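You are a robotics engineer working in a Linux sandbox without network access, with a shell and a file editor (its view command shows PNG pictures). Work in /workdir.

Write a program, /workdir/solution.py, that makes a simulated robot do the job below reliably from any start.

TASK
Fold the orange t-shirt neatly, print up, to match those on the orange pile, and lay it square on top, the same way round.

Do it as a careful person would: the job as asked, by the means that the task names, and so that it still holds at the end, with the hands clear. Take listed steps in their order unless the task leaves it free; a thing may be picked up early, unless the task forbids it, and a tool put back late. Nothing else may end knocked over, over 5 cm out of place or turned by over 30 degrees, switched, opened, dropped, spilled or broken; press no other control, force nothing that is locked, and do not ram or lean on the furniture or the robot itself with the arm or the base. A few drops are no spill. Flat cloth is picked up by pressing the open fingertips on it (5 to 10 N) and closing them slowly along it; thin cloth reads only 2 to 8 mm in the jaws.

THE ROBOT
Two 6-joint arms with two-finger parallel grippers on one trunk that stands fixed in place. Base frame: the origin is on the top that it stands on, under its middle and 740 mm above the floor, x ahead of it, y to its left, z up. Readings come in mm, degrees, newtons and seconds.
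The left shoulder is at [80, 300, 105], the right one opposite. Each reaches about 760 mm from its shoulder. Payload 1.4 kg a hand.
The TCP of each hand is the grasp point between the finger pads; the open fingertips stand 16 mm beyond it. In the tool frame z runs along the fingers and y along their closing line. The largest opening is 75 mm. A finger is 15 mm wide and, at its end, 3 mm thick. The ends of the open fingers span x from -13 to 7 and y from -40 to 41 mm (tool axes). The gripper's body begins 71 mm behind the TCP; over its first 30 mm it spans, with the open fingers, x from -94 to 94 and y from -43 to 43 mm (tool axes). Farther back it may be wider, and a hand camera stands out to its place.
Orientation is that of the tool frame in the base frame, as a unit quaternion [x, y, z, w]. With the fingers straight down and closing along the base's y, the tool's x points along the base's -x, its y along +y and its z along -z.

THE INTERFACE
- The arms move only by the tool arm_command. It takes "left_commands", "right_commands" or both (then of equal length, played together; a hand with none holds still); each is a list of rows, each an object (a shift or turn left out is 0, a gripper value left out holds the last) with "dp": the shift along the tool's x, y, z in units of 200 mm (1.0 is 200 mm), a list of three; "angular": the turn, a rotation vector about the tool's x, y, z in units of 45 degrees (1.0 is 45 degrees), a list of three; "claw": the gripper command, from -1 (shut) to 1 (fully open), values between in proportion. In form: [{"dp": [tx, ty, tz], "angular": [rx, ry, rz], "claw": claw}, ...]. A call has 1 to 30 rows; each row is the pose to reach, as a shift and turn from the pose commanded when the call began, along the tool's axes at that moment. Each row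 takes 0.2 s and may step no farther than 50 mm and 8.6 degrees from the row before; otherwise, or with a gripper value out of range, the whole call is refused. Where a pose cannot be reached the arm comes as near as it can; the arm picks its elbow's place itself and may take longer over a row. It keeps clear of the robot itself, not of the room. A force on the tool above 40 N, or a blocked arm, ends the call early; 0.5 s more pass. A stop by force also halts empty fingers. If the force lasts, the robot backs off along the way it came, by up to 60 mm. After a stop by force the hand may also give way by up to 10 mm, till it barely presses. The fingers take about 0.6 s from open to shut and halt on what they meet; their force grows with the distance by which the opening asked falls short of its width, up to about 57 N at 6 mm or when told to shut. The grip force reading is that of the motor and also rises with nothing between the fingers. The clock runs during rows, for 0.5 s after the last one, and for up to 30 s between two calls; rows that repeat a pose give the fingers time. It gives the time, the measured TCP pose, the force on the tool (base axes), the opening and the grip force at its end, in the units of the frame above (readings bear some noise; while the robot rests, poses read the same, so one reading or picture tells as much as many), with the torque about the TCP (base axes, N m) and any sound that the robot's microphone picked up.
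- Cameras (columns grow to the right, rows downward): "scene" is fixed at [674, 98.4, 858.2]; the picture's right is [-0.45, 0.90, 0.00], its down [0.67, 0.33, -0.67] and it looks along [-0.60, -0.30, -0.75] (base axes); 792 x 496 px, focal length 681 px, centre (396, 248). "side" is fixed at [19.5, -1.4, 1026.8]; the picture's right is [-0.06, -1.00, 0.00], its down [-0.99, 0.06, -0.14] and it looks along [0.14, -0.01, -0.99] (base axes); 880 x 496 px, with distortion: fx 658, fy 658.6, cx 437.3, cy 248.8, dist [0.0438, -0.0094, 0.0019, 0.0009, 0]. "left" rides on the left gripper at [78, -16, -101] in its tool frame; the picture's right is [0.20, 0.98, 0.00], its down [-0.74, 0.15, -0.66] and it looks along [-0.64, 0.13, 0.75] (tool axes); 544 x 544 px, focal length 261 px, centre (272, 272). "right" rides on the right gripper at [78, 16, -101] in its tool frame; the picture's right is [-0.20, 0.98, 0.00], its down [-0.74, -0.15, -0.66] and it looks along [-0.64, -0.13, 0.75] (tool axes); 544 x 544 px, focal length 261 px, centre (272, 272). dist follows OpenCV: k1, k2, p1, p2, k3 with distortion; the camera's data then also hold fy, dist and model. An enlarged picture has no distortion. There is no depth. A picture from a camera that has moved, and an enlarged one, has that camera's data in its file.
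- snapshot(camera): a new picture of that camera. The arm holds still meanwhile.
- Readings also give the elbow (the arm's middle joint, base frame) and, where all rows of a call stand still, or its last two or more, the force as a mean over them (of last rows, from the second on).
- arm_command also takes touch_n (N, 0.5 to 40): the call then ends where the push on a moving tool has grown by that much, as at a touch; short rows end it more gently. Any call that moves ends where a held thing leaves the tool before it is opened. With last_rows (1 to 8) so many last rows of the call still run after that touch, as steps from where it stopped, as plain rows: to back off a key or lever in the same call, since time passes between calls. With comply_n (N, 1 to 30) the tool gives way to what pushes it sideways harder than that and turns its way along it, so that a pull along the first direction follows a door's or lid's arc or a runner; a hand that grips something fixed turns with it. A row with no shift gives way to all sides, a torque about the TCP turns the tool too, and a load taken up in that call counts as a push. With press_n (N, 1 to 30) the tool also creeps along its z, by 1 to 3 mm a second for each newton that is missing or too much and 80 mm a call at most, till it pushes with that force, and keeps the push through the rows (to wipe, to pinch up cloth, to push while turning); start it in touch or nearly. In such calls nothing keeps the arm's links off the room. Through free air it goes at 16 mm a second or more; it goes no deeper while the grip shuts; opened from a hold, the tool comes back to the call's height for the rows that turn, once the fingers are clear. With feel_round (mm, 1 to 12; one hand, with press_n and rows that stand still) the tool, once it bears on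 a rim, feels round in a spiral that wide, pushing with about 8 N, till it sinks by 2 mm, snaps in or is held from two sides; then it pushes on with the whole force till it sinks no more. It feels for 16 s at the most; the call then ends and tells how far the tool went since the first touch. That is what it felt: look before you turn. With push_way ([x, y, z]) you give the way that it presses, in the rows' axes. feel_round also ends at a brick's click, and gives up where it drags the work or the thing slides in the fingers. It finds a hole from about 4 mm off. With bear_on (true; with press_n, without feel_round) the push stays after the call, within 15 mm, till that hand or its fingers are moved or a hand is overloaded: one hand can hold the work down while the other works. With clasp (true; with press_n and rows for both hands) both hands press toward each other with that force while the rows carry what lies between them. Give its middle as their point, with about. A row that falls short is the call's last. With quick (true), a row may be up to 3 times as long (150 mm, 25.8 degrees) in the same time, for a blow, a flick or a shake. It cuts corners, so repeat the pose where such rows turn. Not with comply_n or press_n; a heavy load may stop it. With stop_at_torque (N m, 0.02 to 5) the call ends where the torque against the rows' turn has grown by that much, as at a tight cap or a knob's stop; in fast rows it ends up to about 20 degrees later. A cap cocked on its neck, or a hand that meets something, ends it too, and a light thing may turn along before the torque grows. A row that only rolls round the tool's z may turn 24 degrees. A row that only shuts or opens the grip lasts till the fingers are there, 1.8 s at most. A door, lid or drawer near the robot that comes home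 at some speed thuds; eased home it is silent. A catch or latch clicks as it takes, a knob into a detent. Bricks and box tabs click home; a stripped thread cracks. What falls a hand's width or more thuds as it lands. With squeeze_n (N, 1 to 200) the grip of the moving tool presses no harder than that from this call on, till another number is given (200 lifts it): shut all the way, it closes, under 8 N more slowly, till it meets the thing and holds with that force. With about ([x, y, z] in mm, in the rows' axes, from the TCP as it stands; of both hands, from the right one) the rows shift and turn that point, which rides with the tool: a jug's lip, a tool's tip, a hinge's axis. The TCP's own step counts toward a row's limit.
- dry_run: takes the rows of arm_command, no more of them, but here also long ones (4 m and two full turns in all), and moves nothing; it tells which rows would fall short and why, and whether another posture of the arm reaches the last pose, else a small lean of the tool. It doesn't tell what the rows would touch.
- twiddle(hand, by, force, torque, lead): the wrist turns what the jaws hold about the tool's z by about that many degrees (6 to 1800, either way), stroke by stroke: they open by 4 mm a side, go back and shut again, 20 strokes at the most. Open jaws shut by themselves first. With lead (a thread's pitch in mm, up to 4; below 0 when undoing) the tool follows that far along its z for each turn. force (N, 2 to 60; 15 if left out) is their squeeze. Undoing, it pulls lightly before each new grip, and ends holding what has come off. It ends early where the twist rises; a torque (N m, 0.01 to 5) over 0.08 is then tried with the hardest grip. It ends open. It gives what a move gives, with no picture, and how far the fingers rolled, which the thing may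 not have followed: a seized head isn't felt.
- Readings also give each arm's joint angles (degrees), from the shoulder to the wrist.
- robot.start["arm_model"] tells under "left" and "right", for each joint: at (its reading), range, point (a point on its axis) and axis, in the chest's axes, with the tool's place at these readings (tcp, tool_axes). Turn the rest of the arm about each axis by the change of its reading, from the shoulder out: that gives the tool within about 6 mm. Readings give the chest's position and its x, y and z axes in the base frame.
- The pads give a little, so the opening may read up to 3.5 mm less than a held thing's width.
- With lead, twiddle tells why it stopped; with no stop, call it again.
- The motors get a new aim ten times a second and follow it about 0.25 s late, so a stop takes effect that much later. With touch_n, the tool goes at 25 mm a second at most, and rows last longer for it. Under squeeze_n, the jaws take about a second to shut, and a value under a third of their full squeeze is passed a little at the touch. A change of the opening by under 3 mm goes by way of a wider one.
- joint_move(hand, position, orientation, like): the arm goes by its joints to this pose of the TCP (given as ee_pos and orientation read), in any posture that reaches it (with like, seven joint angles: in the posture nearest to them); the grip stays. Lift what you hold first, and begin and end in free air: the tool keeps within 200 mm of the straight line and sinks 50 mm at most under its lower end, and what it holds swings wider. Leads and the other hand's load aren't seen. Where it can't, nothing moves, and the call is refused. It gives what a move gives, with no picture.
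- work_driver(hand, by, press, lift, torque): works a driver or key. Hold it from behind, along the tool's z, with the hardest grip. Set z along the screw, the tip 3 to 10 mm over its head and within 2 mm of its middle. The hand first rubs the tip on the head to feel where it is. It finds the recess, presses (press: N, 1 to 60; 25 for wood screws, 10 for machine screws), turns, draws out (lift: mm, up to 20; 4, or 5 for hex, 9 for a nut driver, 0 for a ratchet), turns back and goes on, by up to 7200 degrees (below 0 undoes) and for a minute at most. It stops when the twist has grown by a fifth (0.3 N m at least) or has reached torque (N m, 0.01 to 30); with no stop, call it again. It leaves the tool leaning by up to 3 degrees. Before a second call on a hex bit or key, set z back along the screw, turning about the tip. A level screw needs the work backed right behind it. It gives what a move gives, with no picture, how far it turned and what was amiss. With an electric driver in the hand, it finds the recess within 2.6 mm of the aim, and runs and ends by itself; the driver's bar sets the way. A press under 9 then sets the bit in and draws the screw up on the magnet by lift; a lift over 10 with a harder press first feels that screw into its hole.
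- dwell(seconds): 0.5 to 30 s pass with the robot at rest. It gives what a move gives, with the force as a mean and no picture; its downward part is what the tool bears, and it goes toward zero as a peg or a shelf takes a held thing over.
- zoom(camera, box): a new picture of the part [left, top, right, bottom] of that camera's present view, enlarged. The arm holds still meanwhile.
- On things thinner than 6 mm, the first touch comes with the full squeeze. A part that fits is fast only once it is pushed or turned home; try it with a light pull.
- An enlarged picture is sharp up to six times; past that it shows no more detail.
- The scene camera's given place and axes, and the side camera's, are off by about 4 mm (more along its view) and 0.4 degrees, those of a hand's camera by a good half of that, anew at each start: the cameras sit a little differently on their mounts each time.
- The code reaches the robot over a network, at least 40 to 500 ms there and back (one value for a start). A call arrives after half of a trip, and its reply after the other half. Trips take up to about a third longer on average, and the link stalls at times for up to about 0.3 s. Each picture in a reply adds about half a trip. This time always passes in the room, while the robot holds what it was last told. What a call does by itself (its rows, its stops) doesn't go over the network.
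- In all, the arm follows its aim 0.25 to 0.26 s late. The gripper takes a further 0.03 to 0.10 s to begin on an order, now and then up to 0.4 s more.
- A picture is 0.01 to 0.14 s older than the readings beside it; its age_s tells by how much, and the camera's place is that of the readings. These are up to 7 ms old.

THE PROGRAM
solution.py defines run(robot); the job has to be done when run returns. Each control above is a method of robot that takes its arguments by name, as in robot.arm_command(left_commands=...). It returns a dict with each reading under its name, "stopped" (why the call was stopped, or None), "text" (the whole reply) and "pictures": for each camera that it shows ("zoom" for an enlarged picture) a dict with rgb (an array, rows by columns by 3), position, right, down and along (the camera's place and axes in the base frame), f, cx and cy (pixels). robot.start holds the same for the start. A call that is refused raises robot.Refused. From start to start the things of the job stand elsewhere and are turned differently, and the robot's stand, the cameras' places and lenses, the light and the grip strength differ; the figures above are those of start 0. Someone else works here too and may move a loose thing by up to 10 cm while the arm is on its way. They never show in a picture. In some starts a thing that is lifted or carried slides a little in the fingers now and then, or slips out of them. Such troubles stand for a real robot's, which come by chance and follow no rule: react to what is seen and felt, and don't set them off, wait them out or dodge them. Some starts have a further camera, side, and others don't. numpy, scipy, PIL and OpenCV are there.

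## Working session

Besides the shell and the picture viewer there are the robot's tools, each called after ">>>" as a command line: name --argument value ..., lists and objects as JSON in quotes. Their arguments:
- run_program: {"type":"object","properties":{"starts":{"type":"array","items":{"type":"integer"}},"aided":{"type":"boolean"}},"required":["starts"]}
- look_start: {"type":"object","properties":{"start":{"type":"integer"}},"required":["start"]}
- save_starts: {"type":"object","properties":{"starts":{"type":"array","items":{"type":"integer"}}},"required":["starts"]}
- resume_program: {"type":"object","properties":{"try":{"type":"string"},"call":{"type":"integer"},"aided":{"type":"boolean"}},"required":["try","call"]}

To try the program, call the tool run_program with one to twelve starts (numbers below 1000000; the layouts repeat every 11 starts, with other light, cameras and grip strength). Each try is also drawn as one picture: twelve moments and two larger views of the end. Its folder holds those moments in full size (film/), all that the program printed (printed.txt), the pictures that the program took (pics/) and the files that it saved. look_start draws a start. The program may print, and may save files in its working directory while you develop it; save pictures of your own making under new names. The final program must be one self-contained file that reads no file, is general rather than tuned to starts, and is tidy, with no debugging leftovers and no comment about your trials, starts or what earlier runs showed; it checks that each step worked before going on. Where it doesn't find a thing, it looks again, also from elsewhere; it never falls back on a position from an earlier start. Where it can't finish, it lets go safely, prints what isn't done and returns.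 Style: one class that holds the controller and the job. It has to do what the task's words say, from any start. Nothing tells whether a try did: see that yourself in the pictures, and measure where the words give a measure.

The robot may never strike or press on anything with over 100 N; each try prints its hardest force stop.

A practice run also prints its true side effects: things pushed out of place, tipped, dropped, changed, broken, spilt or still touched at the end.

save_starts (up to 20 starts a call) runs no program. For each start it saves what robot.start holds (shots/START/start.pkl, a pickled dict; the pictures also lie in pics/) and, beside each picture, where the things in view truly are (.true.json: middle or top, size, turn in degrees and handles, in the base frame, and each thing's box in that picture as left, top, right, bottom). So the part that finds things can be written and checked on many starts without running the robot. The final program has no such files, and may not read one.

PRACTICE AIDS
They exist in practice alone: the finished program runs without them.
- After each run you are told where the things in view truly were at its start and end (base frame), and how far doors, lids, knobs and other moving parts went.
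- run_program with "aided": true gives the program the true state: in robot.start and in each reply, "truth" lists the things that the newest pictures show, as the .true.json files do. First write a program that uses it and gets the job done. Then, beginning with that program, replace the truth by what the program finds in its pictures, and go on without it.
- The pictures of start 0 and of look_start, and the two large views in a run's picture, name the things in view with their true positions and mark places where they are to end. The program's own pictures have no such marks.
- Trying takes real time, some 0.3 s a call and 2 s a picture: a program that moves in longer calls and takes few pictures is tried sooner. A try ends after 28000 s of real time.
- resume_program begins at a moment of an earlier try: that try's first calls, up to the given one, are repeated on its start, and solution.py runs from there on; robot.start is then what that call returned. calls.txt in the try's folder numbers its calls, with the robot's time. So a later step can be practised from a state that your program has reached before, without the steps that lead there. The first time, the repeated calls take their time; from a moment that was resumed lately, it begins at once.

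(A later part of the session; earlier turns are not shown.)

```bash
cd /workdir && wc -l src/*.py && cat src/a_head.py src/b_motion.py
```

```text
  139 src/a_head.py
  317 src/b_motion.py
  293 src/c_vision.py
  552 src/d_job.py
  112 src/z_dev.py
   97 src/z_exp.py
   15 src/z_push.py
 1525 total
"""Fold the orange t-shirt like those on its pile and lay it square on top.

Lengths are in mm and angles in degrees, in the robot's base frame.
"""
from contextlib import suppress
from itertools import product

import cv2
import numpy as np
from scipy import ndimage, optimize
from scipy.spatial.distance import cdist
from scipy.spatial.transform import Rotation, Slerp

HANDS = ('left', 'right')
SIDE = {'left': 1, 'right': -1}
OTHER = {'left': 'right', 'right': 'left'}
BASE = {hand: np.array([60., 300 * SIDE[hand], 105]) for hand in HANDS}
UP = np.array([0., 0, 1])
UPPER_ARM, FOREARM, WRIST, ELBOW_BEND = 264.1, 252.2, 74.2, 13.75
JOINT_LOW = np.array([-145, -84, 44, -85, -85, -115])
JOINT_HIGH = np.array([145, 114, 171, 85, 85, 115])
JAW = 45

# The top view: a map of the table with x upward and y to the left.
CELL = 2.
MAP_X, MAP_Y = np.meshgrid(np.arange(680, -200, -CELL), np.arange(860, -860, -CELL), indexing='ij')

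# Half the shirt's pattern, as (across from its middle, down from the top of the collar).
COLLAR, SHOULDER, SLEEVE_TIP, CUFF, ARMPIT, HEM = map(np.array, (
    (52., 0), (148., 45), (260., 135), (199., 218), (166., 196), (166., 474)))
PATTERN = np.array([(0, 13), (30, 10), COLLAR, (60, 12), SHOULDER, (206, 85),
                    SLEEVE_TIP, CUFF, ARMPIT, HEM, (0, HEM[1])])
FOLDED_WIDTH, FOLDED_LENGTH = 215., 244.
MIDDLE, SIDE_FOLD = 235., 100.  # Where it is folded: down from the collar, and across from its middle.
GATHERED = 20.  # The cloth that a pinch takes up from each side.
TWO_LAYERS, FOUR_LAYERS = 2.65, 3.9  # The least that the jaws read on them.

# The fingertips' ways in laying the shirt down, as (distance from where they end, height).
HALVING = [(240, 300), (240, 238), (175, 210), (110, 160), (50, 92), (0, 34)]
ASIDE = [(150, 385), (165, 350), (205, 305), (215, 262), (150, 200), (85, 135), (30, 72), (0, 24)]
STACKING = [(10, 385), (12, 345), (88, 300), (152, 252), (182, 200), (122, 152), (55, 108), (12, 52), (0, 24)]
LETTING_GO = [(-20, 24), (-45, 42)]  # The inner finger tips the pinched ridge over outwards.

FLASK_DOWN, TEXT_DOWN = 163., 201.  # The print on the pattern: the blue in its flask, and its line of text.
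FLASK = np.array([-73., 5])  # The blue of the print on a shirt of the pile, as (towards the collar, left).
PILE_TOP, EDGE_HEIGHT, PACKET_TOP = 41., 52., 68.  # Heights of the pile, and of the rim and top of a shirt on it.


def wrap(angle, period=360):
    return (angle + period / 2) % period - period / 2


def unit(vector):
    return vector / max(np.linalg.norm(vector), 1e-9)


def heading(vector):
    return np.degrees(np.arctan2(vector[..., 1], vector[..., 0]))


def towards(angle):
    return np.stack([np.cos(np.radians(angle)), np.sin(np.radians(angle))], -1)


def resample(line, step):
    """Points at even steps along a polyline."""
    along = np.r_[0, np.cumsum(np.linalg.norm(np.diff(line, axis=0), axis=1))]
    at = np.arange(0, along[-1], step)
    return np.stack([np.interp(at, along, line[:, k]) for k in range(line.shape[1])], 1)


def tool_axes(yaw, lean):
    """Tool frames: fingers down, back of the hand to `yaw`, then tipped towards the vector `lean`."""
    yaw, lean = np.radians(yaw), np.radians(lean)
    tip = Rotation.from_rotvec(np.c_[lean[:, 1], -lean[:, 0], 0 * yaw])
    return (tip * Rotation.from_rotvec(yaw[:, None] * UP)).as_matrix() @ np.diag([-1., 1, -1])


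def solve_arm(hand, at, axes):
    """For tool poses: whether the joints allow each, and balls (x, y, z, radius) that cover the arm."""
    def dot(a, b):
        return (a * b).sum(-1)

    def on_tool(*point):
        return at + axes @ np.array(point, float)

    wrist = on_tool(-44, 0, -166)
    swing = heading(wrist - BASE[hand])
    out = np.c_[towards(swing), 0 * swing]
    across = np.cross(UP, out)
    fingers = axes[:, :, 2]
    pitch = np.arctan2(dot(fingers, out), -fingers[:, 2])
    front = out * np.cos(pitch)[:, None] + UP * np.sin(pitch)[:, None]
    knuckle = wrist + WRIST * np.cross(front, across)
    shoulder = BASE[hand] + 20 * out
    far, high = dot(knuckle - shoulder, out), (knuckle - shoulder)[:, 2]
    cosine = (far ** 2 + high ** 2 - UPPER_ARM ** 2 - FOREARM ** 2) / (2 * UPPER_ARM * FOREARM)
    bend = np.arccos(np.clip(cosine, -1, 1))
    lift = np.arctan2(far, high) - np.arctan2(FOREARM * np.sin(bend), UPPER_ARM + FOREARM * np.cos(bend))
    roll = np.arctan2(dot(np.cross(-front, axes[:, :, 0]), fingers), dot(-front, axes[:, :, 0]))
    joints = np.c_[swing, np.degrees(lift), np.degrees(bend) + ELBOW_BEND,
                   wrap(180 - np.degrees(pitch + lift + bend) - ELBOW_BEND),
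                   np.degrees(np.arcsin(np.clip(dot(fingers, across), -1, 1))), np.degrees(roll)]
    allowed = ((joints > JOINT_LOW) & (joints < JOINT_HIGH)).all(1)
    elbow = shoulder + UPPER_ARM * (out * np.sin(lift)[:, None] + UP * np.cos(lift)[:, None])
    parts = [(shoulder, elbow, 5, 42), (elbow, knuckle, 6, 42), (wrist, wrist + 75 * front, 2, 35),
             (wrist, on_tool(-44, 0, -105), 2, 36),
             (on_tool(-75, -28, -80), on_tool(-75, 28, -80), 2, 22),
             (on_tool(-10, -28, -65), on_tool(-10, 28, -65), 2, 22),
             (on_tool(25, 0, -110), on_tool(80, -16 * SIDE[hand], -101), 2, 20),
             (on_tool(-12, 0, -25), on_tool(-3, 0, 5), 2, 18)]
    balls = [np.c_[a + (b - a) * k, np.full(len(at), radius)]
             for a, b, count, radius in parts for k in np.linspace(0, 1, count)]
    return allowed, np.stack(balls, 1)


def arm_gaps(left, right):
    """The gap between the arms for each pairing of their postures, given as balls."""
    gaps = cdist(left[..., :3].reshape(-1, 3), right[..., :3].reshape(-1, 3))
    gaps -= left[..., 3].reshape(-1, 1)
    gaps -= right[..., 3].ravel()
    return gaps.reshape(left.shape[:2] + right.shape[:2]).min((1, 3))


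class ShirtFolder:
    """The arms' controller, the cameras' reading and the job."""

    def __init__(self, robot):
        self.robot = robot
        self.state = robot.start
        self.cameras = [name for name in ('side', 'scene') if name in robot.start['pictures']]
        self.sent, self.aim = {}, {hand: np.full(7, 75.) for hand in HANDS}
        self.adopt_readings()
        self.wall = self.edge = self.limit = np.inf
        self.hem_side = self.pile_side = -1
        self.rest_joints = {hand: robot.start[hand + '_joint angles'] for hand in HANDS}
        self.home = self.pile = None
        self.top, self.offset, self.unsure = PILE_TOP, np.zeros(3), False  # The pile's height; its top print's pose on it.

    # ------------------------------------------------------------------ moving

    def pose(self, hand):
        return (np.array(self.state[hand + '_ee_pos'], float),
                Rotation.from_quat(self.state[hand + '_orientation']).as_matrix())

    def free(self, hand, at, axes):
        """Which tool poses are in reach and clear of the wall, the table, the camera pole and the arm itself."""
        allowed, balls = solve_arm(hand, at, axes)
        x, y, z, radius = np.moveaxis(balls, -1, 0)
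        foot = np.sqrt((x - BASE[hand][0]) ** 2 + (y - BASE[hand][1]) ** 2 + np.maximum(z - 150, 0) ** 2) - radius
        camera = np.linalg.norm(balls[:, :5, :3] - balls[:, -3:-2, :3], axis=2) - radius[:, :5] - radius[:, -3:-2]
        return (allowed & ((x + radius).max(1) < self.wall - 14) & ((np.hypot(x, y) - radius).min(1) > 32)
                & (foot[:, -8:].min(1) > 64) & (camera.min(1) > 20)
                & ((z - radius)[:, :-2].min(1) > np.minimum(at[:, 2] - 10, 12)))

    def postures(self, hand, aims):
        """Tool frames for aims (x, y, z, yaw, lean x, lean y), each tipped no more than it must be."""
        tips = np.r_[np.arange(0, 130, 1.5), np.arange(-1.5, -40, -1.5)]
        every = np.repeat(aims, len(tips), 0)
        lean = every[:, 4:6] + np.tile(tips, len(aims))[:, None] * towards(heading(every[:, :3] - BASE[hand]))
        axes = tool_axes(every[:, 3], lean)
        good = self.free(hand, every[:, :3], axes).reshape(len(aims), -1)
        if not good.any(1).all():
            raise RuntimeError(f'the {hand} hand cannot reach {np.round(aims[np.argmin(good.any(1))])}')
        least = np.argmin(np.where(good, np.abs(tips), np.inf), 1)
        return axes.reshape(len(aims), -1, 3, 3)[np.arange(len(aims)), least]

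    def plan(self, legs, step=48, turn=8.3, floor=-np.inf):
        """Poses, row by row, for straight legs. A leg gives each hand its new at, yaw, lean or jaw.

        Under `floor` a hand only presses, and keeps the posture that it has there.
        """
        hands = [hand for hand in HANDS if any(hand in leg for leg in legs)]
        aim = {hand: self.aim[hand] for hand in hands}
        path = {hand: [(*self.sent[hand], 0)] for hand in hands}
        knots = np.linspace(0, 1, 13)
        for leg in legs:
            lines, cost = {}, np.zeros(len(knots) - 1)
            for hand in hands:
                goal, end = leg.get(hand, {}), aim[hand].copy()
                end[:3] = goal.get('at', end[:3] + goal.get('by', 0))
                end[3] = goal.get('yaw', end[3])
                end[4:6] = goal.get('lean', end[4:6])
                end[6] = goal.get('jaw', end[6])
                aims = aim[hand] + knots[:, None] * (end - aim[hand])
                cost = np.maximum(cost, np.linalg.norm(aims[1, :3] - aims[0, :3]) / leg.get('step', step))
                aims[:, 2] = np.maximum(aims[:, 2], floor)
                frames = Rotation.from_matrix([path[hand][-1][1], *self.postures(hand, aims[1:])])
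                cost = np.maximum(cost, np.degrees((frames[:-1].inv() * frames[1:]).magnitude()) / turn)
                lines[hand] = aim[hand], end, Slerp(knots, frames)
                aim[hand] = end
            spent = np.r_[0, np.cumsum(cost + 1e-6)]
            count = max(int(np.ceil(spent[-1] - 1e-3)), leg.get('rows', 1))
            for share in np.interp(np.arange(1, count + 1) / count * spent[-1], spent, knots):
                for hand, (begin, end, frames) in lines.items():
                    now = begin + share * (end - begin)
                    path[hand].append((now[:3], frames(share).as_matrix(), now[6] if leg.get('slowly') else end[6]))
        return {hand: rows[1:] for hand, rows in path.items()}, aim

    def commands(self, path):
        """Poses as rows relative to the poses last commanded."""
        rows = {}
        for hand, poses in path.items():
            at, axes = self.sent[hand]
            rows[hand + '_commands'] = [
                {'dp': (axes.T @ (to - at) / 200).tolist(),
                 'angular': (np.degrees(Rotation.from_matrix(axes.T @ frame).as_rotvec()) / 45).tolist(),
                 'claw': float(jaw / 37.5 - 1)} for to, frame, jaw in poses]
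        return rows

    def move(self, *legs, quick=False, floor=-np.inf):
        """Play the legs; raises RuntimeError where the arms did not get to the end."""
        path, aim = self.plan(legs, 140, 25) if quick else self.plan(legs, floor=floor)
        for first in range(0, len(next(iter(path.values()))), 30):
            part = {hand: poses[first:first + 30] for hand, poses in path.items()}
            self.state = self.robot.arm_command(**self.commands(part), **({'quick': True} if quick else {}))
            self.sent.update({hand: poses[-1][:2] for hand, poses in part.items()})
            lag = max(np.linalg.norm(self.lag(hand)) for hand in part)
            if self.state['stopped'] or 'out of reach' in self.state['text'] or lag > 60:
                self.adopt_readings(part)
                raise RuntimeError(f"a move ended early ({self.state['stopped'] or 'it fell short'})")
        self.aim.update(aim)

    def lag(self, hand):
        """How far the soft arm has stayed behind its command."""
        return self.sent[hand][0] - self.pose(hand)[0]

    def adopt_readings(self, hands=HANDS):
        """Take the measured poses for the commanded ones, as after a stop."""
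        for hand in hands:
            at, axes = self.sent[hand] = self.pose(hand)
            lean = np.degrees(np.arccos(np.clip(-axes[2, 2], -1, 1))) * unit(axes[:2, 2])
            back = tool_axes(np.zeros(1), lean[None])[0].T @ axes[:, 0]
            outward = self.outward(hand, at)
            yaw = outward + wrap(-heading(back) - outward)
            self.aim[hand] = np.r_[at, yaw, lean, self.aim[hand][6]]

    def passable(self, *legs):
        """Whether the arms could play these legs without meeting each other."""
        try:
            path, _ = self.plan(legs)
        except RuntimeError:
            return False
        rows = len(next(iter(path.values())))
        some = np.unique(np.linspace(0, rows - 1, 30).round().astype(int))
        path = {hand: [poses[k] for k in some] for hand, poses in path.items()}
        poses = ([self.sent[hand]] + path.get(hand, [self.sent[hand]] * len(some)) for hand in HANDS)
        gaps = np.diag(arm_gaps(*(solve_arm(hand, *(np.array([pose[k] for pose in rows]) for k in (0, 1)))[1]
                                  for hand, rows in zip(HANDS, poses))))
        return (gaps.min() > min(gaps[0], gaps[-1], 45) - 12
                and 'short' not in self.robot.dry_run(**self.commands(path))['text'])

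    @staticmethod
    def outward(hand, at):
        return heading(np.asarray(at[:2]) - BASE[hand][:2])

    @staticmethod
    def ahead(at):
        """The place, or one before it from where a hand gets round its own foot."""
        return np.maximum(at, [240, -np.inf, 0])

    def resting(self, hand):
        """A place from where the arm hides little of the table."""
        at = [320, 345 * SIDE[hand], 360]
        return {'at': at, 'yaw': self.outward(hand, at), 'lean': 0, 'jaw': JAW}

    def swing(self, hand, goal):
        """Take one hand round its own foot to a goal, at the greater of the two heights."""
        here, there = self.aim[hand], np.r_[goal['at'], goal['yaw'], np.zeros(2) + goal['lean']]
        half = (here[:6] + there) / 2
        out = half[:2] - BASE[hand][:2]
        via = np.r_[BASE[hand][:2] + max(np.linalg.norm(out), 270) * unit(out), max(here[2], there[2])]
        self.move({hand: {'at': via, 'yaw': self.rolled(hand, via, half[3]), 'lean': half[4:]}}, {hand: goal})

    def travel(self, *legs):
        """Play the legs with the hands together or in turn, whichever keeps them apart; false where neither does."""
        in_turn = [[{hand: leg[hand]} for leg in legs] for hand in legs[0]]
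        orders = (in_turn, in_turn[::-1])
        for way in (legs, *(sum(order, []) for order in orders), *(sum(zip(*order), ()) for order in orders)):
            if self.passable(*way):
                self.move(*way)
                return True
        return False

    def release(self, hands=HANDS, rest=True):
        """Open the fingers, draw them up out of the cloth and go to rest."""
        self.move({**{hand: {'by': UP, 'jaw': JAW} for hand in hands}, 'rows': 3}, {hand: {'by': 55 * UP} for hand in hands})
        legs = [{hand: {'at': self.ahead(self.aim[hand][:3] + 50 * UP)} for hand in hands}]
        if rest:
            ways = {hand: [max(self.aim[hand][0], 270), max(SIDE[hand] * self.aim[hand][1], 130) * SIDE[hand], 280]
                    for hand in hands}
            legs += [{hand: {'at': at, 'yaw': self.rolled(hand, at, self.aim[hand][3], 90), 'lean': 0} for hand, at in ways.items()},
                     {hand: self.resting(hand) for hand in hands}]
        if not self.travel(*legs) or rest and max(np.linalg.norm(self.lag(hand)) for hand in hands) > 15:
            self.recover()

    def recover(self):
        """Set down what is held, open both hands and bring them to rest by their joints."""
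        def attempt(*legs):
            with suppress(RuntimeError, self.robot.Refused):
                self.move(*legs)

        holding = [hand for hand in HANDS if self.holds(hand) and self.aim[hand][2] > 150]
        if holding:
            attempt(*({hand: {'at': [320, 120 * SIDE[hand], z], 'yaw': -35 * SIDE[hand], 'lean': 0} for hand in holding}
                      for z in (max(self.aim[hand][2] for hand in holding), 130)))
        waiting = sorted(HANDS, key=lambda hand: -SIDE[hand] * self.aim[hand][1])
        for back in (0, 50, 100):
            for hand in waiting:
                self.aim[hand][6] = JAW
                self.state = self.robot.arm_command(**self.commands({hand: [(*self.sent[hand], JAW)] * 3}))
                aside = back * np.r_[unit(np.array(self.resting(hand)['at'][:2]) - self.aim[hand][:2]), 0]
                attempt({hand: {'by': aside + max(200 - self.aim[hand][2], 0) * UP}})
            waiting = [hand for hand in waiting if not self.swing_home(hand)]
        if waiting:
            raise RuntimeError('an arm is stuck')

    def swing_home(self, hand):
        """Bring a hand to rest by its joints; false where it did not get there."""
        rest = self.resting(hand)
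        aim = np.r_[rest['at'], rest['yaw'], 0, 0, JAW]
        axes = self.postures(hand, aim[None])[0]
        try:
            self.state = self.robot.joint_move(hand=hand, position=rest['at'], like=self.rest_joints[hand],
                                               orientation=Rotation.from_matrix(axes).as_quat().tolist())
        except self.robot.Refused:
            return False
        self.aim[hand], self.sent[hand] = aim, (aim[:3], axes)
        if np.linalg.norm(self.lag(hand)) > 30:
            self.adopt_readings([hand])
            return False
        return True

    # ---------------------------------------------------------------- pinching

    def pinch_poses(self, hand, spot, inward, height=0, play=25, jaw=JAW, backs=(180, 0)):
        """Ways to set both fingertips at `spot`, closing across the direction `inward`, as (cost, goal)."""
        back, skew, tip = (grid.ravel() for grid in np.meshgrid(
            backs, play * np.arange(-2.4, 2.5, .4), np.arange(-25, 41, 5.), indexing='ij'))
        outward = self.outward(hand, spot)
        yaw = outward + wrap(inward + back + skew - outward)
        lean = tip[:, None] * towards(yaw)
        axes = tool_axes(yaw, lean)
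        at = np.r_[spot, height] - 16 * axes[:, :, 2] * [1, 1, 0]
        good = self.free(hand, at + 5 * UP, axes) & self.free(hand, at + 85 * UP, axes) & (np.abs(yaw - outward) < 110)
        cost = (skew / play) ** 2 + (tip / 25) ** 2 + ((yaw - outward) / 110) ** 2
        return [(cost[k], {'at': at[k] + 70 * UP, 'yaw': yaw[k], 'lean': lean[k], 'jaw': jaw}) for k in np.flatnonzero(good)]

    def best_pair(self, ways, drops=(0,)):
        """From the hands' (cost, goal) lists, the cheapest goals that keep the arms apart: (cost, goals)."""
        ways = {hand: sorted(options, key=lambda way: way[0])[:150] for hand, options in ways.items()}
        if not all(ways.values()):
            return np.inf, None

        def balls(hand, drop):
            if hand not in ways:
                return solve_arm(hand, *(part[None] for part in self.sent[hand]))[1]
            at, yaw, lean = (np.array([goal[key] for _, goal in ways[hand]]) for key in ('at', 'yaw', 'lean'))
            return solve_arm(hand, at - drop * UP, tool_axes(yaw, lean))[1]

        gaps = np.min([arm_gaps(balls('left', drop), balls('right', drop)) for drop in drops], 0)
        costs = np.add.outer(*([cost for cost, _ in ways.get(hand, [(0, None)])] for hand in HANDS))
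        costs = costs + np.exp((48 - gaps) / 12)
        best = np.unravel_index(np.argmin(costs), costs.shape)
        return costs[best], {hand: ways[hand][k][1] for hand, k in zip(HANDS, best) if hand in ways}

    def keep_apart(self, stops):
        """Legs through stops of {hand: (place of the pinch, yaw)}, with the hands turned and tipped to stay apart."""
        change = np.array(list(product((-10, 0, 10), *[(-21, -12, -5, 0, 5, 12, 21)] * 2)))
        last, legs = {hand: np.r_[0, self.aim[hand][4:6]] for hand in HANDS}, []
        for stop in stops:
            ways = {}
            for hand, (tip, yaw) in stop.items():
                new = last[hand] + change
                axes = tool_axes(yaw + new[:, 0], new[:, 1:])
                at = tip - 12 * axes[:, :, 2]
                cost = (change ** 2).sum(1) / 900 + (new ** 2) @ [1 / 400, 1 / 3600, 1 / 3600]
                ways[hand] = [(cost[k], {'at': at[k], 'yaw': yaw + new[k, 0], 'lean': new[k, 1:]})
                              for k in np.flatnonzero(self.free(hand, at, axes))]
            goals = self.best_pair(ways)[1]
            if not goals:
                raise RuntimeError('the arms cannot pass each other')
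            last = {hand: np.r_[goal['yaw'] - stop[hand][1], goal['lean']] for hand, goal in goals.items()}
            legs.append(goals)
        return legs

    def hover(self, goals):
        """Bring open hands to their goals from above, or from farther apart; false where there is no way."""
        middle = np.mean([goal['at'] for goal in goals.values()], 0)
        ways = [{hand: self.ahead(goal['at'] + 40 * UP) for hand, goal in goals.items()}]
        ways += [{hand: goal['at'] + up * UP + apart * unit(goal['at'] - middle) for hand, goal in goals.items()}
                 for up, apart in ((40, 0), (30, 25), (80, 25), (80, 60))]
        return any(self.travel({hand: {**goal, 'at': way[hand]} for hand, goal in goals.items()}, goals) for way in ways)

    def pinch(self, goals, height=0, lift=45):
        """From their goals, press the open fingertips on the cloth, close them slowly along it and lift a little."""
        depths = {hand: min((np.sum((goal['at'] - BASE[hand])[:2] ** 2) + 230 ** 2) / 1e4, 38) for hand, goal in goals.items()}

        def above(rise, pressing, **more):
            return {hand: {'at': np.r_[goal['at'][:2], height + 20 + rise - pressing * depths[hand]], **more}
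                    for hand, goal in goals.items()}

        closing = above(1.6, 1), {**above(.6, 1, jaw=0), 'rows': 5, 'slowly': True}
        lifting = {**above(0, 1, jaw=0), 'rows': 3}, above(5, 0), {**above(lift, 0), 'step': 30}
        legs = above(22, 0), {**above(2, 1), 'step': 12}, *closing, *lifting
        for tries_left in (2, 1, 0):
            try:
                return self.move(*legs, floor=height + 16)
            except RuntimeError:
                if not tries_left or not self.state['stopped']:
                    raise
                legs = lifting if 'held thing' in self.state['stopped'] else ({**above(2, 1), 'step': 4}, *closing, *lifting)

    def holds(self, hand):
        return self.aim[hand][6] < 10 and self.state[hand + '_grip_width'] > .8

    def pinch_any(self, *choices, height=0, lift=45, least=None, view=None, **options):
        """Pinch by the best of some choices of {hand: (spot, inward)}; gives {hand: (its error of aim, jaw)}, or None.

        With a view of the shirt, each hand corrects its aim by its own camera.
        A hand whose jaws read under its `least` has missed the lower layers and pinches again, wider.
        """
        def best_goals(grips):
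            return self.best_pair({hand: self.pinch_poses(hand, *grip, height, **options) for hand, grip in grips.items()},
                                  (-15, 65))

        found = [(*best_goals(grips), grips) for grips in choices]
        found.sort(key=lambda way: way[0] - sum(SIDE[hand] * spot[1] for hand, (spot, _) in way[2].items()) / 100)
        for cost, goals, grips in found:
            if cost < 30 and self.hover(goals):
                errors = dict.fromkeys(goals, np.zeros(2))
                if view:
                    seen = {hand: self.aim_error(hand, view, spot) for hand, (spot, _) in grips.items()}
                    cost, better = best_goals({hand: (spot - seen[hand], inward) for hand, (spot, inward) in grips.items()})
                    if cost < 30 and self.travel(better):
                        goals, errors = better, seen
                self.pinch(goals, height, lift)
                for _ in range(3 if least else 0):
                    thin = {hand: goal for hand, goal in goals.items() if self.state[hand + '_grip_width'] < least[hand]}
                    for goal in thin.values():
                        goal['jaw'] += 8
                    if thin:
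                        self.move({hand: {'by': (10 - lift) * UP} for hand in thin},
                                  {**{hand: {'jaw': goal['jaw']} for hand, goal in thin.items()}, 'rows': 3}, thin)
                        self.pinch(thin, height, lift)
                if all(map(self.holds, goals)):
                    return {hand: (errors[hand], goal['jaw']) for hand, goal in goals.items()}
                self.release(list(goals))
                break
        return None

    def rolled(self, hand, at, yaw, most=103):
        """The yaw nearest to the one asked that the wrist allows here."""
        outward = self.outward(hand, at)
        return np.clip(yaw, outward - most, outward + most)
```

```bash
cd /workdir && cat src/c_vision.py
```

```text
    # ----------------------------------------------------------------- looking

    @staticmethod
    def project(picture, points):
        """Column, row and depth of base-frame points in a picture."""
        ray = points - np.asarray(picture['position'])
        depth = ray @ np.asarray(picture['along'])
        x, y = (ray @ np.asarray(picture[axis]) / np.maximum(depth, 1) for axis in ('right', 'down'))
        if picture.get('dist') is not None:
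            k1, k2, p1, p2, k3 = picture['dist']
            r = np.minimum(x * x + y * y, 3)
            gain = 1 + k1 * r + k2 * r ** 2 + k3 * r ** 3
            x, y = (x * gain + 2 * p1 * x * y + p2 * (r + 2 * x * x),
                    y * gain + p1 * (r + 2 * y * y) + 2 * p2 * x * y)
        return picture['cx'] + picture['f'] * x, picture['cy'] + picture.get('fy', picture['f']) * y, depth

    @staticmethod
    def orange(rgb):
        shade = np.log(cv2.GaussianBlur(rgb.astype('f4'), (0, 0), .7) + 4)
        return (shade[..., 0] - shade[..., 1] > .33) & (shade[..., 1] - shade[..., 2] > .3)

    def top_view(self, picture, height):
        """A picture laid on the map at a height: what is orange, what is in sight, and its colours."""
        rgb = np.ascontiguousarray(picture['rgb'])
        arms = [solve_arm(hand, *(part[None] for part in self.pose(hand)))[1][0] for hand in HANDS]
        posts = [np.c_[np.linspace([x, y, 0], [x, y, top], 40), np.full(40, radius)]
                 for x, y, top, radius in ((0, 0, 950, 18), (60, 300, 105, 36), (60, -300, 105, 36))]
        balls = np.vstack(arms + posts)
        hidden = np.zeros(rgb.shape[:2], 'u1')
        for column, row, depth, radius in zip(*self.project(picture, balls[:, :3]), balls[:, 3]):
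            if depth > 60 and max(abs(column), abs(row)) < 5000:
                cv2.circle(hidden, (int(column), int(row)), int((radius + 14) * picture['f'] / depth), 1, -1)
        cloth = self.orange(rgb)
        column, row, depth = self.project(picture, np.dstack([MAP_X, MAP_Y, np.full_like(MAP_X, height)]))

        def onto_map(image):
            return cv2.remap(image, column.astype('f4') - .5, row.astype('f4') - .5, cv2.INTER_LINEAR)

        seen = (onto_map(((hidden == 0) | ndimage.binary_fill_holes(cloth)).astype('f4')) > .9) & (depth > 0)
        return (onto_map(cloth.astype('f4')) > .5) & seen, seen, onto_map(rgb)

    def snapshot(self, camera):
        return self.robot.snapshot(camera=camera)['pictures'][camera]

    def look(self, height=5):
        """The shirt as the fixed cameras see it: its mask, outline, print, and where the table is in sight."""
        cloth, seen = np.zeros((2,) + MAP_X.shape, bool)
        rgb = np.zeros(MAP_X.shape + (3,), 'u1')
        for camera in self.cameras:
            orange, visible, colours = self.top_view(self.snapshot(camera), height)
            new = visible & ~seen
            cloth[new], rgb[new] = orange[new], colours[new]
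            seen |= visible
        cloth &= (np.abs(MAP_Y) < 380) & (self.beyond(self.pile, np.dstack([MAP_X, MAP_Y])) > 22)
        labels, count = ndimage.label(ndimage.binary_fill_holes(ndimage.binary_closing(cloth, iterations=2)))
        if not count:
            raise RuntimeError('the shirt is not in sight')
        mask = labels == 1 + np.argmax(np.bincount(labels.ravel())[1:])
        border = max(cv2.findContours(mask.astype('u1'), cv2.RETR_EXTERNAL, cv2.CHAIN_APPROX_NONE)[0], key=len)[:, 0]
        border = np.c_[MAP_X[border[:, 1], 0], MAP_Y[0, border[:, 0]]]
        outline = resample(ndimage.gaussian_filter1d(border, 1.2, axis=0, mode='wrap'), 4)
        printed = ndimage.binary_erosion(mask, iterations=4) & ~cloth & seen & (rgb[..., 2] > 1.8 * np.median(rgb[cloth][:, 2]))
        return {'mask': mask, 'seen': seen, 'rgb': rgb, 'outline': outline, 'print': printed,
                'points': np.c_[MAP_X[mask], MAP_Y[mask]], 'height': height,
                'outside': CELL * (ndimage.distance_transform_edt(~mask) - ndimage.distance_transform_edt(mask))}

    def rim(self, picture, height, spot, radius):
        """Points near a spot where a picture shows the cloth's edge against the table."""
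        cloth, _, rgb = self.top_view(picture, height)
        near = cloth & (np.hypot(MAP_X - spot[0], MAP_Y - spot[1]) < radius)
        if near.any():
            table = ndimage.binary_opening(~cloth & (rgb.min(2) > .45 * np.median(rgb[near][:, 0])), iterations=3)
            table = ndimage.binary_dilation(table, iterations=8, mask=~cloth)  # Across the edge's shadow.
            near &= ndimage.binary_dilation(table, iterations=2)
        return np.c_[MAP_X[near], MAP_Y[near]]

    def register(self, rim, view, bulge=0):
        """The small shift that lays points of the cloth's edge on its outline in a view."""
        rim = rim[np.abs(self.sample(view['outside'], rim)) < 32]
        if len(rim) < 25:
            return np.zeros(2)
        return optimize.least_squares(
            lambda shift: np.r_[self.sample(view['outside'], rim + shift) - bulge + CELL, shift, shift],
            [1., 1], loss='soft_l1', f_scale=4, diff_step=.05).x

    def aim_error(self, hand, view, spot):
        """How far a hand lies from where it reads, by where its camera sees the shirt's outline near a spot."""
        picture = self.snapshot(hand)
        ray = picture['position'] - np.r_[spot, view['height']]
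        bulge = view['height'] * (np.linalg.norm(ray) / ray[2] - 1)  # A round edge seen aslant seems wider.
        shift = self.register(self.rim(picture, view['height'], spot, 90), view, bulge)
        return .8 * shift  # The fingertips lie nearer to the wrist than the table does.

    def survey_table(self):
        """Find how far the table goes, and whether a wall or a drop ends it."""
        found = []
        for camera in self.cameras:
            orange, seen, rgb = self.top_view(self.snapshot(camera), 0)
            shade = np.ma.array(np.log(rgb.mean(2) + 4), mask=orange | ~seen | (np.abs(MAP_Y) > 300))
            change = np.abs(shade[:-4] - shade[2:-2]) + np.abs(shade[4:] - shade[2:-2])
            strength = np.ma.median(change, 1).filled(0) * (change.count(1) > 40) * (MAP_X[2:-2, 0] > 380)
            row = np.argmax(strength) + 2
            if strength.max() > .09 and row > 6:
                beyond, before = np.ma.median(shade[max(row - 20, 0):row - 3]), np.ma.median(shade[row + 30:row + 50])
                found.append((MAP_X[row, 0], bool(beyond - before < -.5)))
        self.edge, drop = found[0] if found else (540., False)
        self.wall = np.inf if drop else self.edge
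        self.limit = self.edge - (12 if drop else 56)

    @staticmethod
    def sample(image, points, order=1):
        """Values of a map at table points."""
        cells = [(MAP_X[0, 0] - points[..., 0]) / CELL, (MAP_Y[0, 0] - points[..., 1]) / CELL]
        return ndimage.map_coordinates(image.astype('f4'), cells, order=order, mode='nearest')

    @staticmethod
    def match(outline, shape, usable):
        """Where a piece of the pattern fits the outline best: the error, and a function that places its points."""
        chain = resample(shape, 4)
        centre = chain.mean(0)
        best = (np.inf,)
        for direction in (1, -1):
            index = (np.arange(len(outline))[:, None] + direction * np.arange(len(chain))) % len(outline)
            pieces = outline[index] @ [1, 1j]
            middle = pieces.mean(1, keepdims=True)
            flip = np.array([1, 1j * direction])
            model = (chain - centre) @ flip
            turn = np.exp(1j * np.angle((pieces - middle) @ model.conj()))[:, None]
            error = np.sqrt(np.mean(np.abs(pieces - middle - turn * model) ** 2, 1))
            error += 1e3 * (1 - usable[index].mean(1))
            k = np.argmin(error)
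            if error[k] < best[0]:
                best = error[k], middle[k, 0], turn[k, 0], flip
        error, middle, turn, flip = best

        def place(point):
            z = middle + turn * ((point - centre) @ flip)
            return np.array([z.real, z.imag])

        return error, place

    @staticmethod
    def bends(outline, span=6):
        """How sharply the outline turns at each point; corners are positive, notches negative."""
        ahead, behind = np.roll(outline, -span, 0) - outline, outline - np.roll(outline, span, 0)
        return wrap(heading(ahead) - heading(behind))

    def corner_near(self, view, spot, within=30):
        """The sharpest corner of the outline near a spot, or the spot itself."""
        outline = view['outline']
        distance = np.linalg.norm(outline - spot, axis=1)
        score = np.where(distance < within, self.bends(outline) - distance / 2, -np.inf)
        return outline[np.argmax(score)] if score.max() > 25 else spot

    def grip_at(self, view, tip, depth=18):
        """A grip on a tip of the cloth: (spot, direction into the cloth), kept on the table and off the wall."""
        points = view['points']
        distance = np.linalg.norm(points - tip, axis=1)
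        inward = unit(points[distance < distance.min() + 45].mean(0) - tip)
        spot = tip + depth * inward
        spot[0] = min(spot[0], self.limit)
        return spot, heading(inward)

    def find_sleeve(self, view):
        """A sleeve that lies free on the far side: its tip and where that puts the other shoulder, or None."""
        outline, best = view['outline'], (7.5, None)
        for opening, underarm, splay in product((1, .8, .62), (1, .4), (60, 90, 120)):
            cuff = SLEEVE_TIP + opening * (CUFF - SLEEVE_TIP)
            armpit = cuff + underarm * (ARMPIT - CUFF)
            shape = np.array([(SHOULDER + PATTERN[5]) / 2, PATTERN[5], SLEEVE_TIP, cuff, armpit,
                              armpit + 55 * towards(splay)])
            error, place = self.match(outline, shape, outline[:, 0] > 190)
            error += (1 - opening) * 2 + (1 - underarm) * 2 + abs(splay - 90) / 50
            if error < best[0]:
                best = error, (self.corner_near(view, place(SLEEVE_TIP)), place(SHOULDER * [-1, 1]))
        return best[1]

    def find_corner(self, view, ends):
        """A free corner from which a straight edge, as long as a hem, runs to one of the held ends: (corner, hand)."""
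        outline, found = view['outline'], []
        bends = self.bends(outline, 8)
        peaks = (bends > 55) & (bends == ndimage.maximum_filter1d(bends, 15, mode='wrap'))
        for k, (hand, end), way in product(np.flatnonzero(peaks), ends.items(), (1, -1)):
            corner = self.corner_near(view, outline[k], 15)
            edge = outline[(k + way * np.arange(4, 42)) % len(outline)] - corner
            along = unit(end - corner)
            stray = np.abs(edge @ [-along[1], along[0]]).mean()
            length = np.linalg.norm(end - corner)
            if corner[0] > end[0] + 90 and 170 < length < 350 and edge[-1] @ along > 130 and stray < 22:
                found.append((stray - length / 10, corner, hand))
        return min(found, key=lambda one: one[0])[1:] if found else None

    def find_hem(self, view):
        """Both hem corners, where the hem lies free at its full length."""
        best = (np.inf,)
        for half in (HEM[0], HEM[0] - 12):
            shape = np.array([[half, 360], [half, HEM[1]], [-half, HEM[1]], [-half, 360]])
            error, place = self.match(view['outline'], shape, view['outline'][:, 0] > 190)
            if error < best[0]:
                best = error, place(shape[1]), place(shape[2])
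        return [self.corner_near(view, corner) for corner in best[1:]] if best[0] < 13 else None

    @staticmethod
    def blue(rgb):
        red, green, blue = np.moveaxis(rgb.astype(float), -1, 0)
        return (blue > 1.15 * red) & (blue > 1.08 * green)

    def find_flask(self, view):
        """The middle of the blue in the print, or None where the print does not show."""
        found = view['print'] & self.blue(view['rgb'])
        return np.array([MAP_X[found].mean(), MAP_Y[found].mean()]) if found.sum() > 100 else None

    def read_lie(self, view, down):
        """The lie of a shirt with its hem roughly towards `down`, by its flask and the line of text under that."""
        flask = self.find_flask(view)
        if flask is None:
            raise RuntimeError('the print does not show')
        turns = down + np.arange(-25, 25, .25)
        below = (np.c_[MAP_X[view['print']], MAP_Y[view['print']]] - flask) @ towards(turns).T
        down = turns[np.argmax(np.exp(-((FLASK_DOWN + below - TEXT_DOWN) / 7) ** 2).sum(0))]
        return np.r_[flask - FLASK_DOWN * towards(down), down]

    def read_print(self, picture, near, top):
        """The printed flask nearest to a place: the middle of its blue, the heading of its neck, and the cloth around.

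        The heading is None where the neck is hidden, and all is None where no print shows.
        """
        cloth, _, rgb = self.top_view(picture, top)
        labels, _ = ndimage.label(self.blue(rgb))
        found = []
        for label in 1 + np.flatnonzero(np.bincount(labels.ravel())[1:] > 300 / CELL ** 2):
            flask = np.array([MAP_X[labels == label].mean(), MAP_Y[labels == label].mean()])
            distance = np.hypot(MAP_X - flask[0], MAP_Y - flask[1])
            if cloth[distance < 65].mean() > .3 and np.linalg.norm(flask - near) < 260:
                found.append((flask, distance))
        if not found:
            return None, None, None
        flask, distance = min(found, key=lambda one: np.linalg.norm(one[0] - near))
        around = cloth & (distance < 80)

        def part_at(mask, where):
            labels, _ = ndimage.label(mask)
            return labels == 1 + np.argmax(np.bincount(labels[where], minlength=2)[1:])

        ink = part_at(~cloth & (distance < 75) & (rgb[..., 2] > 1.8 * np.median(rgb[around][:, 2])), distance < 12)
        neck = ink & (distance > 50)
        neck = np.c_[MAP_X[neck], MAP_Y[neck]] - flask
        collar = None
        if len(neck) > 40:
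            alike = np.abs(wrap(heading(neck)[:, None] - heading(neck))) < 20
            collar = heading(neck[alike[np.argmax(alike.sum(1))]].mean(0))
        redness = np.log(rgb[..., 0] + 4.) - np.log(rgb[..., 1] + 4.)
        cloth &= redness > .68 * np.median(redness[around])
        cloth = part_at(ndimage.binary_opening(ndimage.binary_fill_holes(
            ndimage.binary_closing(cloth, iterations=3)), iterations=2), around)
        return flask, collar, np.c_[MAP_X[cloth], MAP_Y[cloth]]

    def on_table(self, lie, points):
        """Pattern points on the table, for a shirt with its collar at lie[:2] and its hem towards lie[2]."""
        points = np.asarray(points, float)
        return lie[:2] + points[..., :1] * towards(lie[2] - 90) + points[..., 1:] * towards(lie[2])

    def in_pattern(self, lie, points):
        """Table points as (across, down) of a shirt that lies so."""
        return (points - lie[:2]) @ (self.on_table(lie, np.eye(2)) - lie[:2]).T

    def fit_pattern(self, view, down):
        """Fit the pattern to a shirt with its hem roughly towards `down`.

        Gives the lie, how much the shirt is shorter than the pattern, and the misfit of the body and of the sleeves.
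        """
        rim = resample(np.vstack([PATTERN[::-1] * [-1, 1], PATTERN[1:]]), 6)
        distance = view['outside']
        clear = ndimage.binary_erosion(view['seen'], iterations=4) & (MAP_X < self.edge - 8)
        sleeve = (np.abs(rim[:, 0]) > 150) & (rim[:, 1] < 235)
        lie = np.array([0., 0, down])
        across, along = self.in_pattern(lie, view['points']).T
        side = np.percentile(across[along > along.max() - 180], 98)
        fit = np.r_[self.on_table(lie, [side - HEM[0], along.max() - HEM[1] + 10]), down, 10]

        def laid(fit):
            return self.on_table(fit, rim - np.outer(rim[:, 1] > 260, [0, fit[3]]))

        for scale in (30, 12, 5):
            used = self.sample(clear, laid(fit), 0) > 0
            if used.sum() < 60:
                return fit[:3], 0, np.inf, np.inf
            fit = optimize.least_squares(
                lambda fit: np.r_[self.sample(distance, laid(fit)[used]) * np.where(sleeve[used], .4, 1), fit[3] / 8],
                fit, loss='cauchy', f_scale=scale, x_scale=[1, 1, .2, 1]).x
        error = np.abs(self.sample(distance, laid(fit)))
        return fit[:3], fit[3], np.percentile(error[used & ~sleeve], 95), np.percentile(np.r_[0, error[used & sleeve]], 90)
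```

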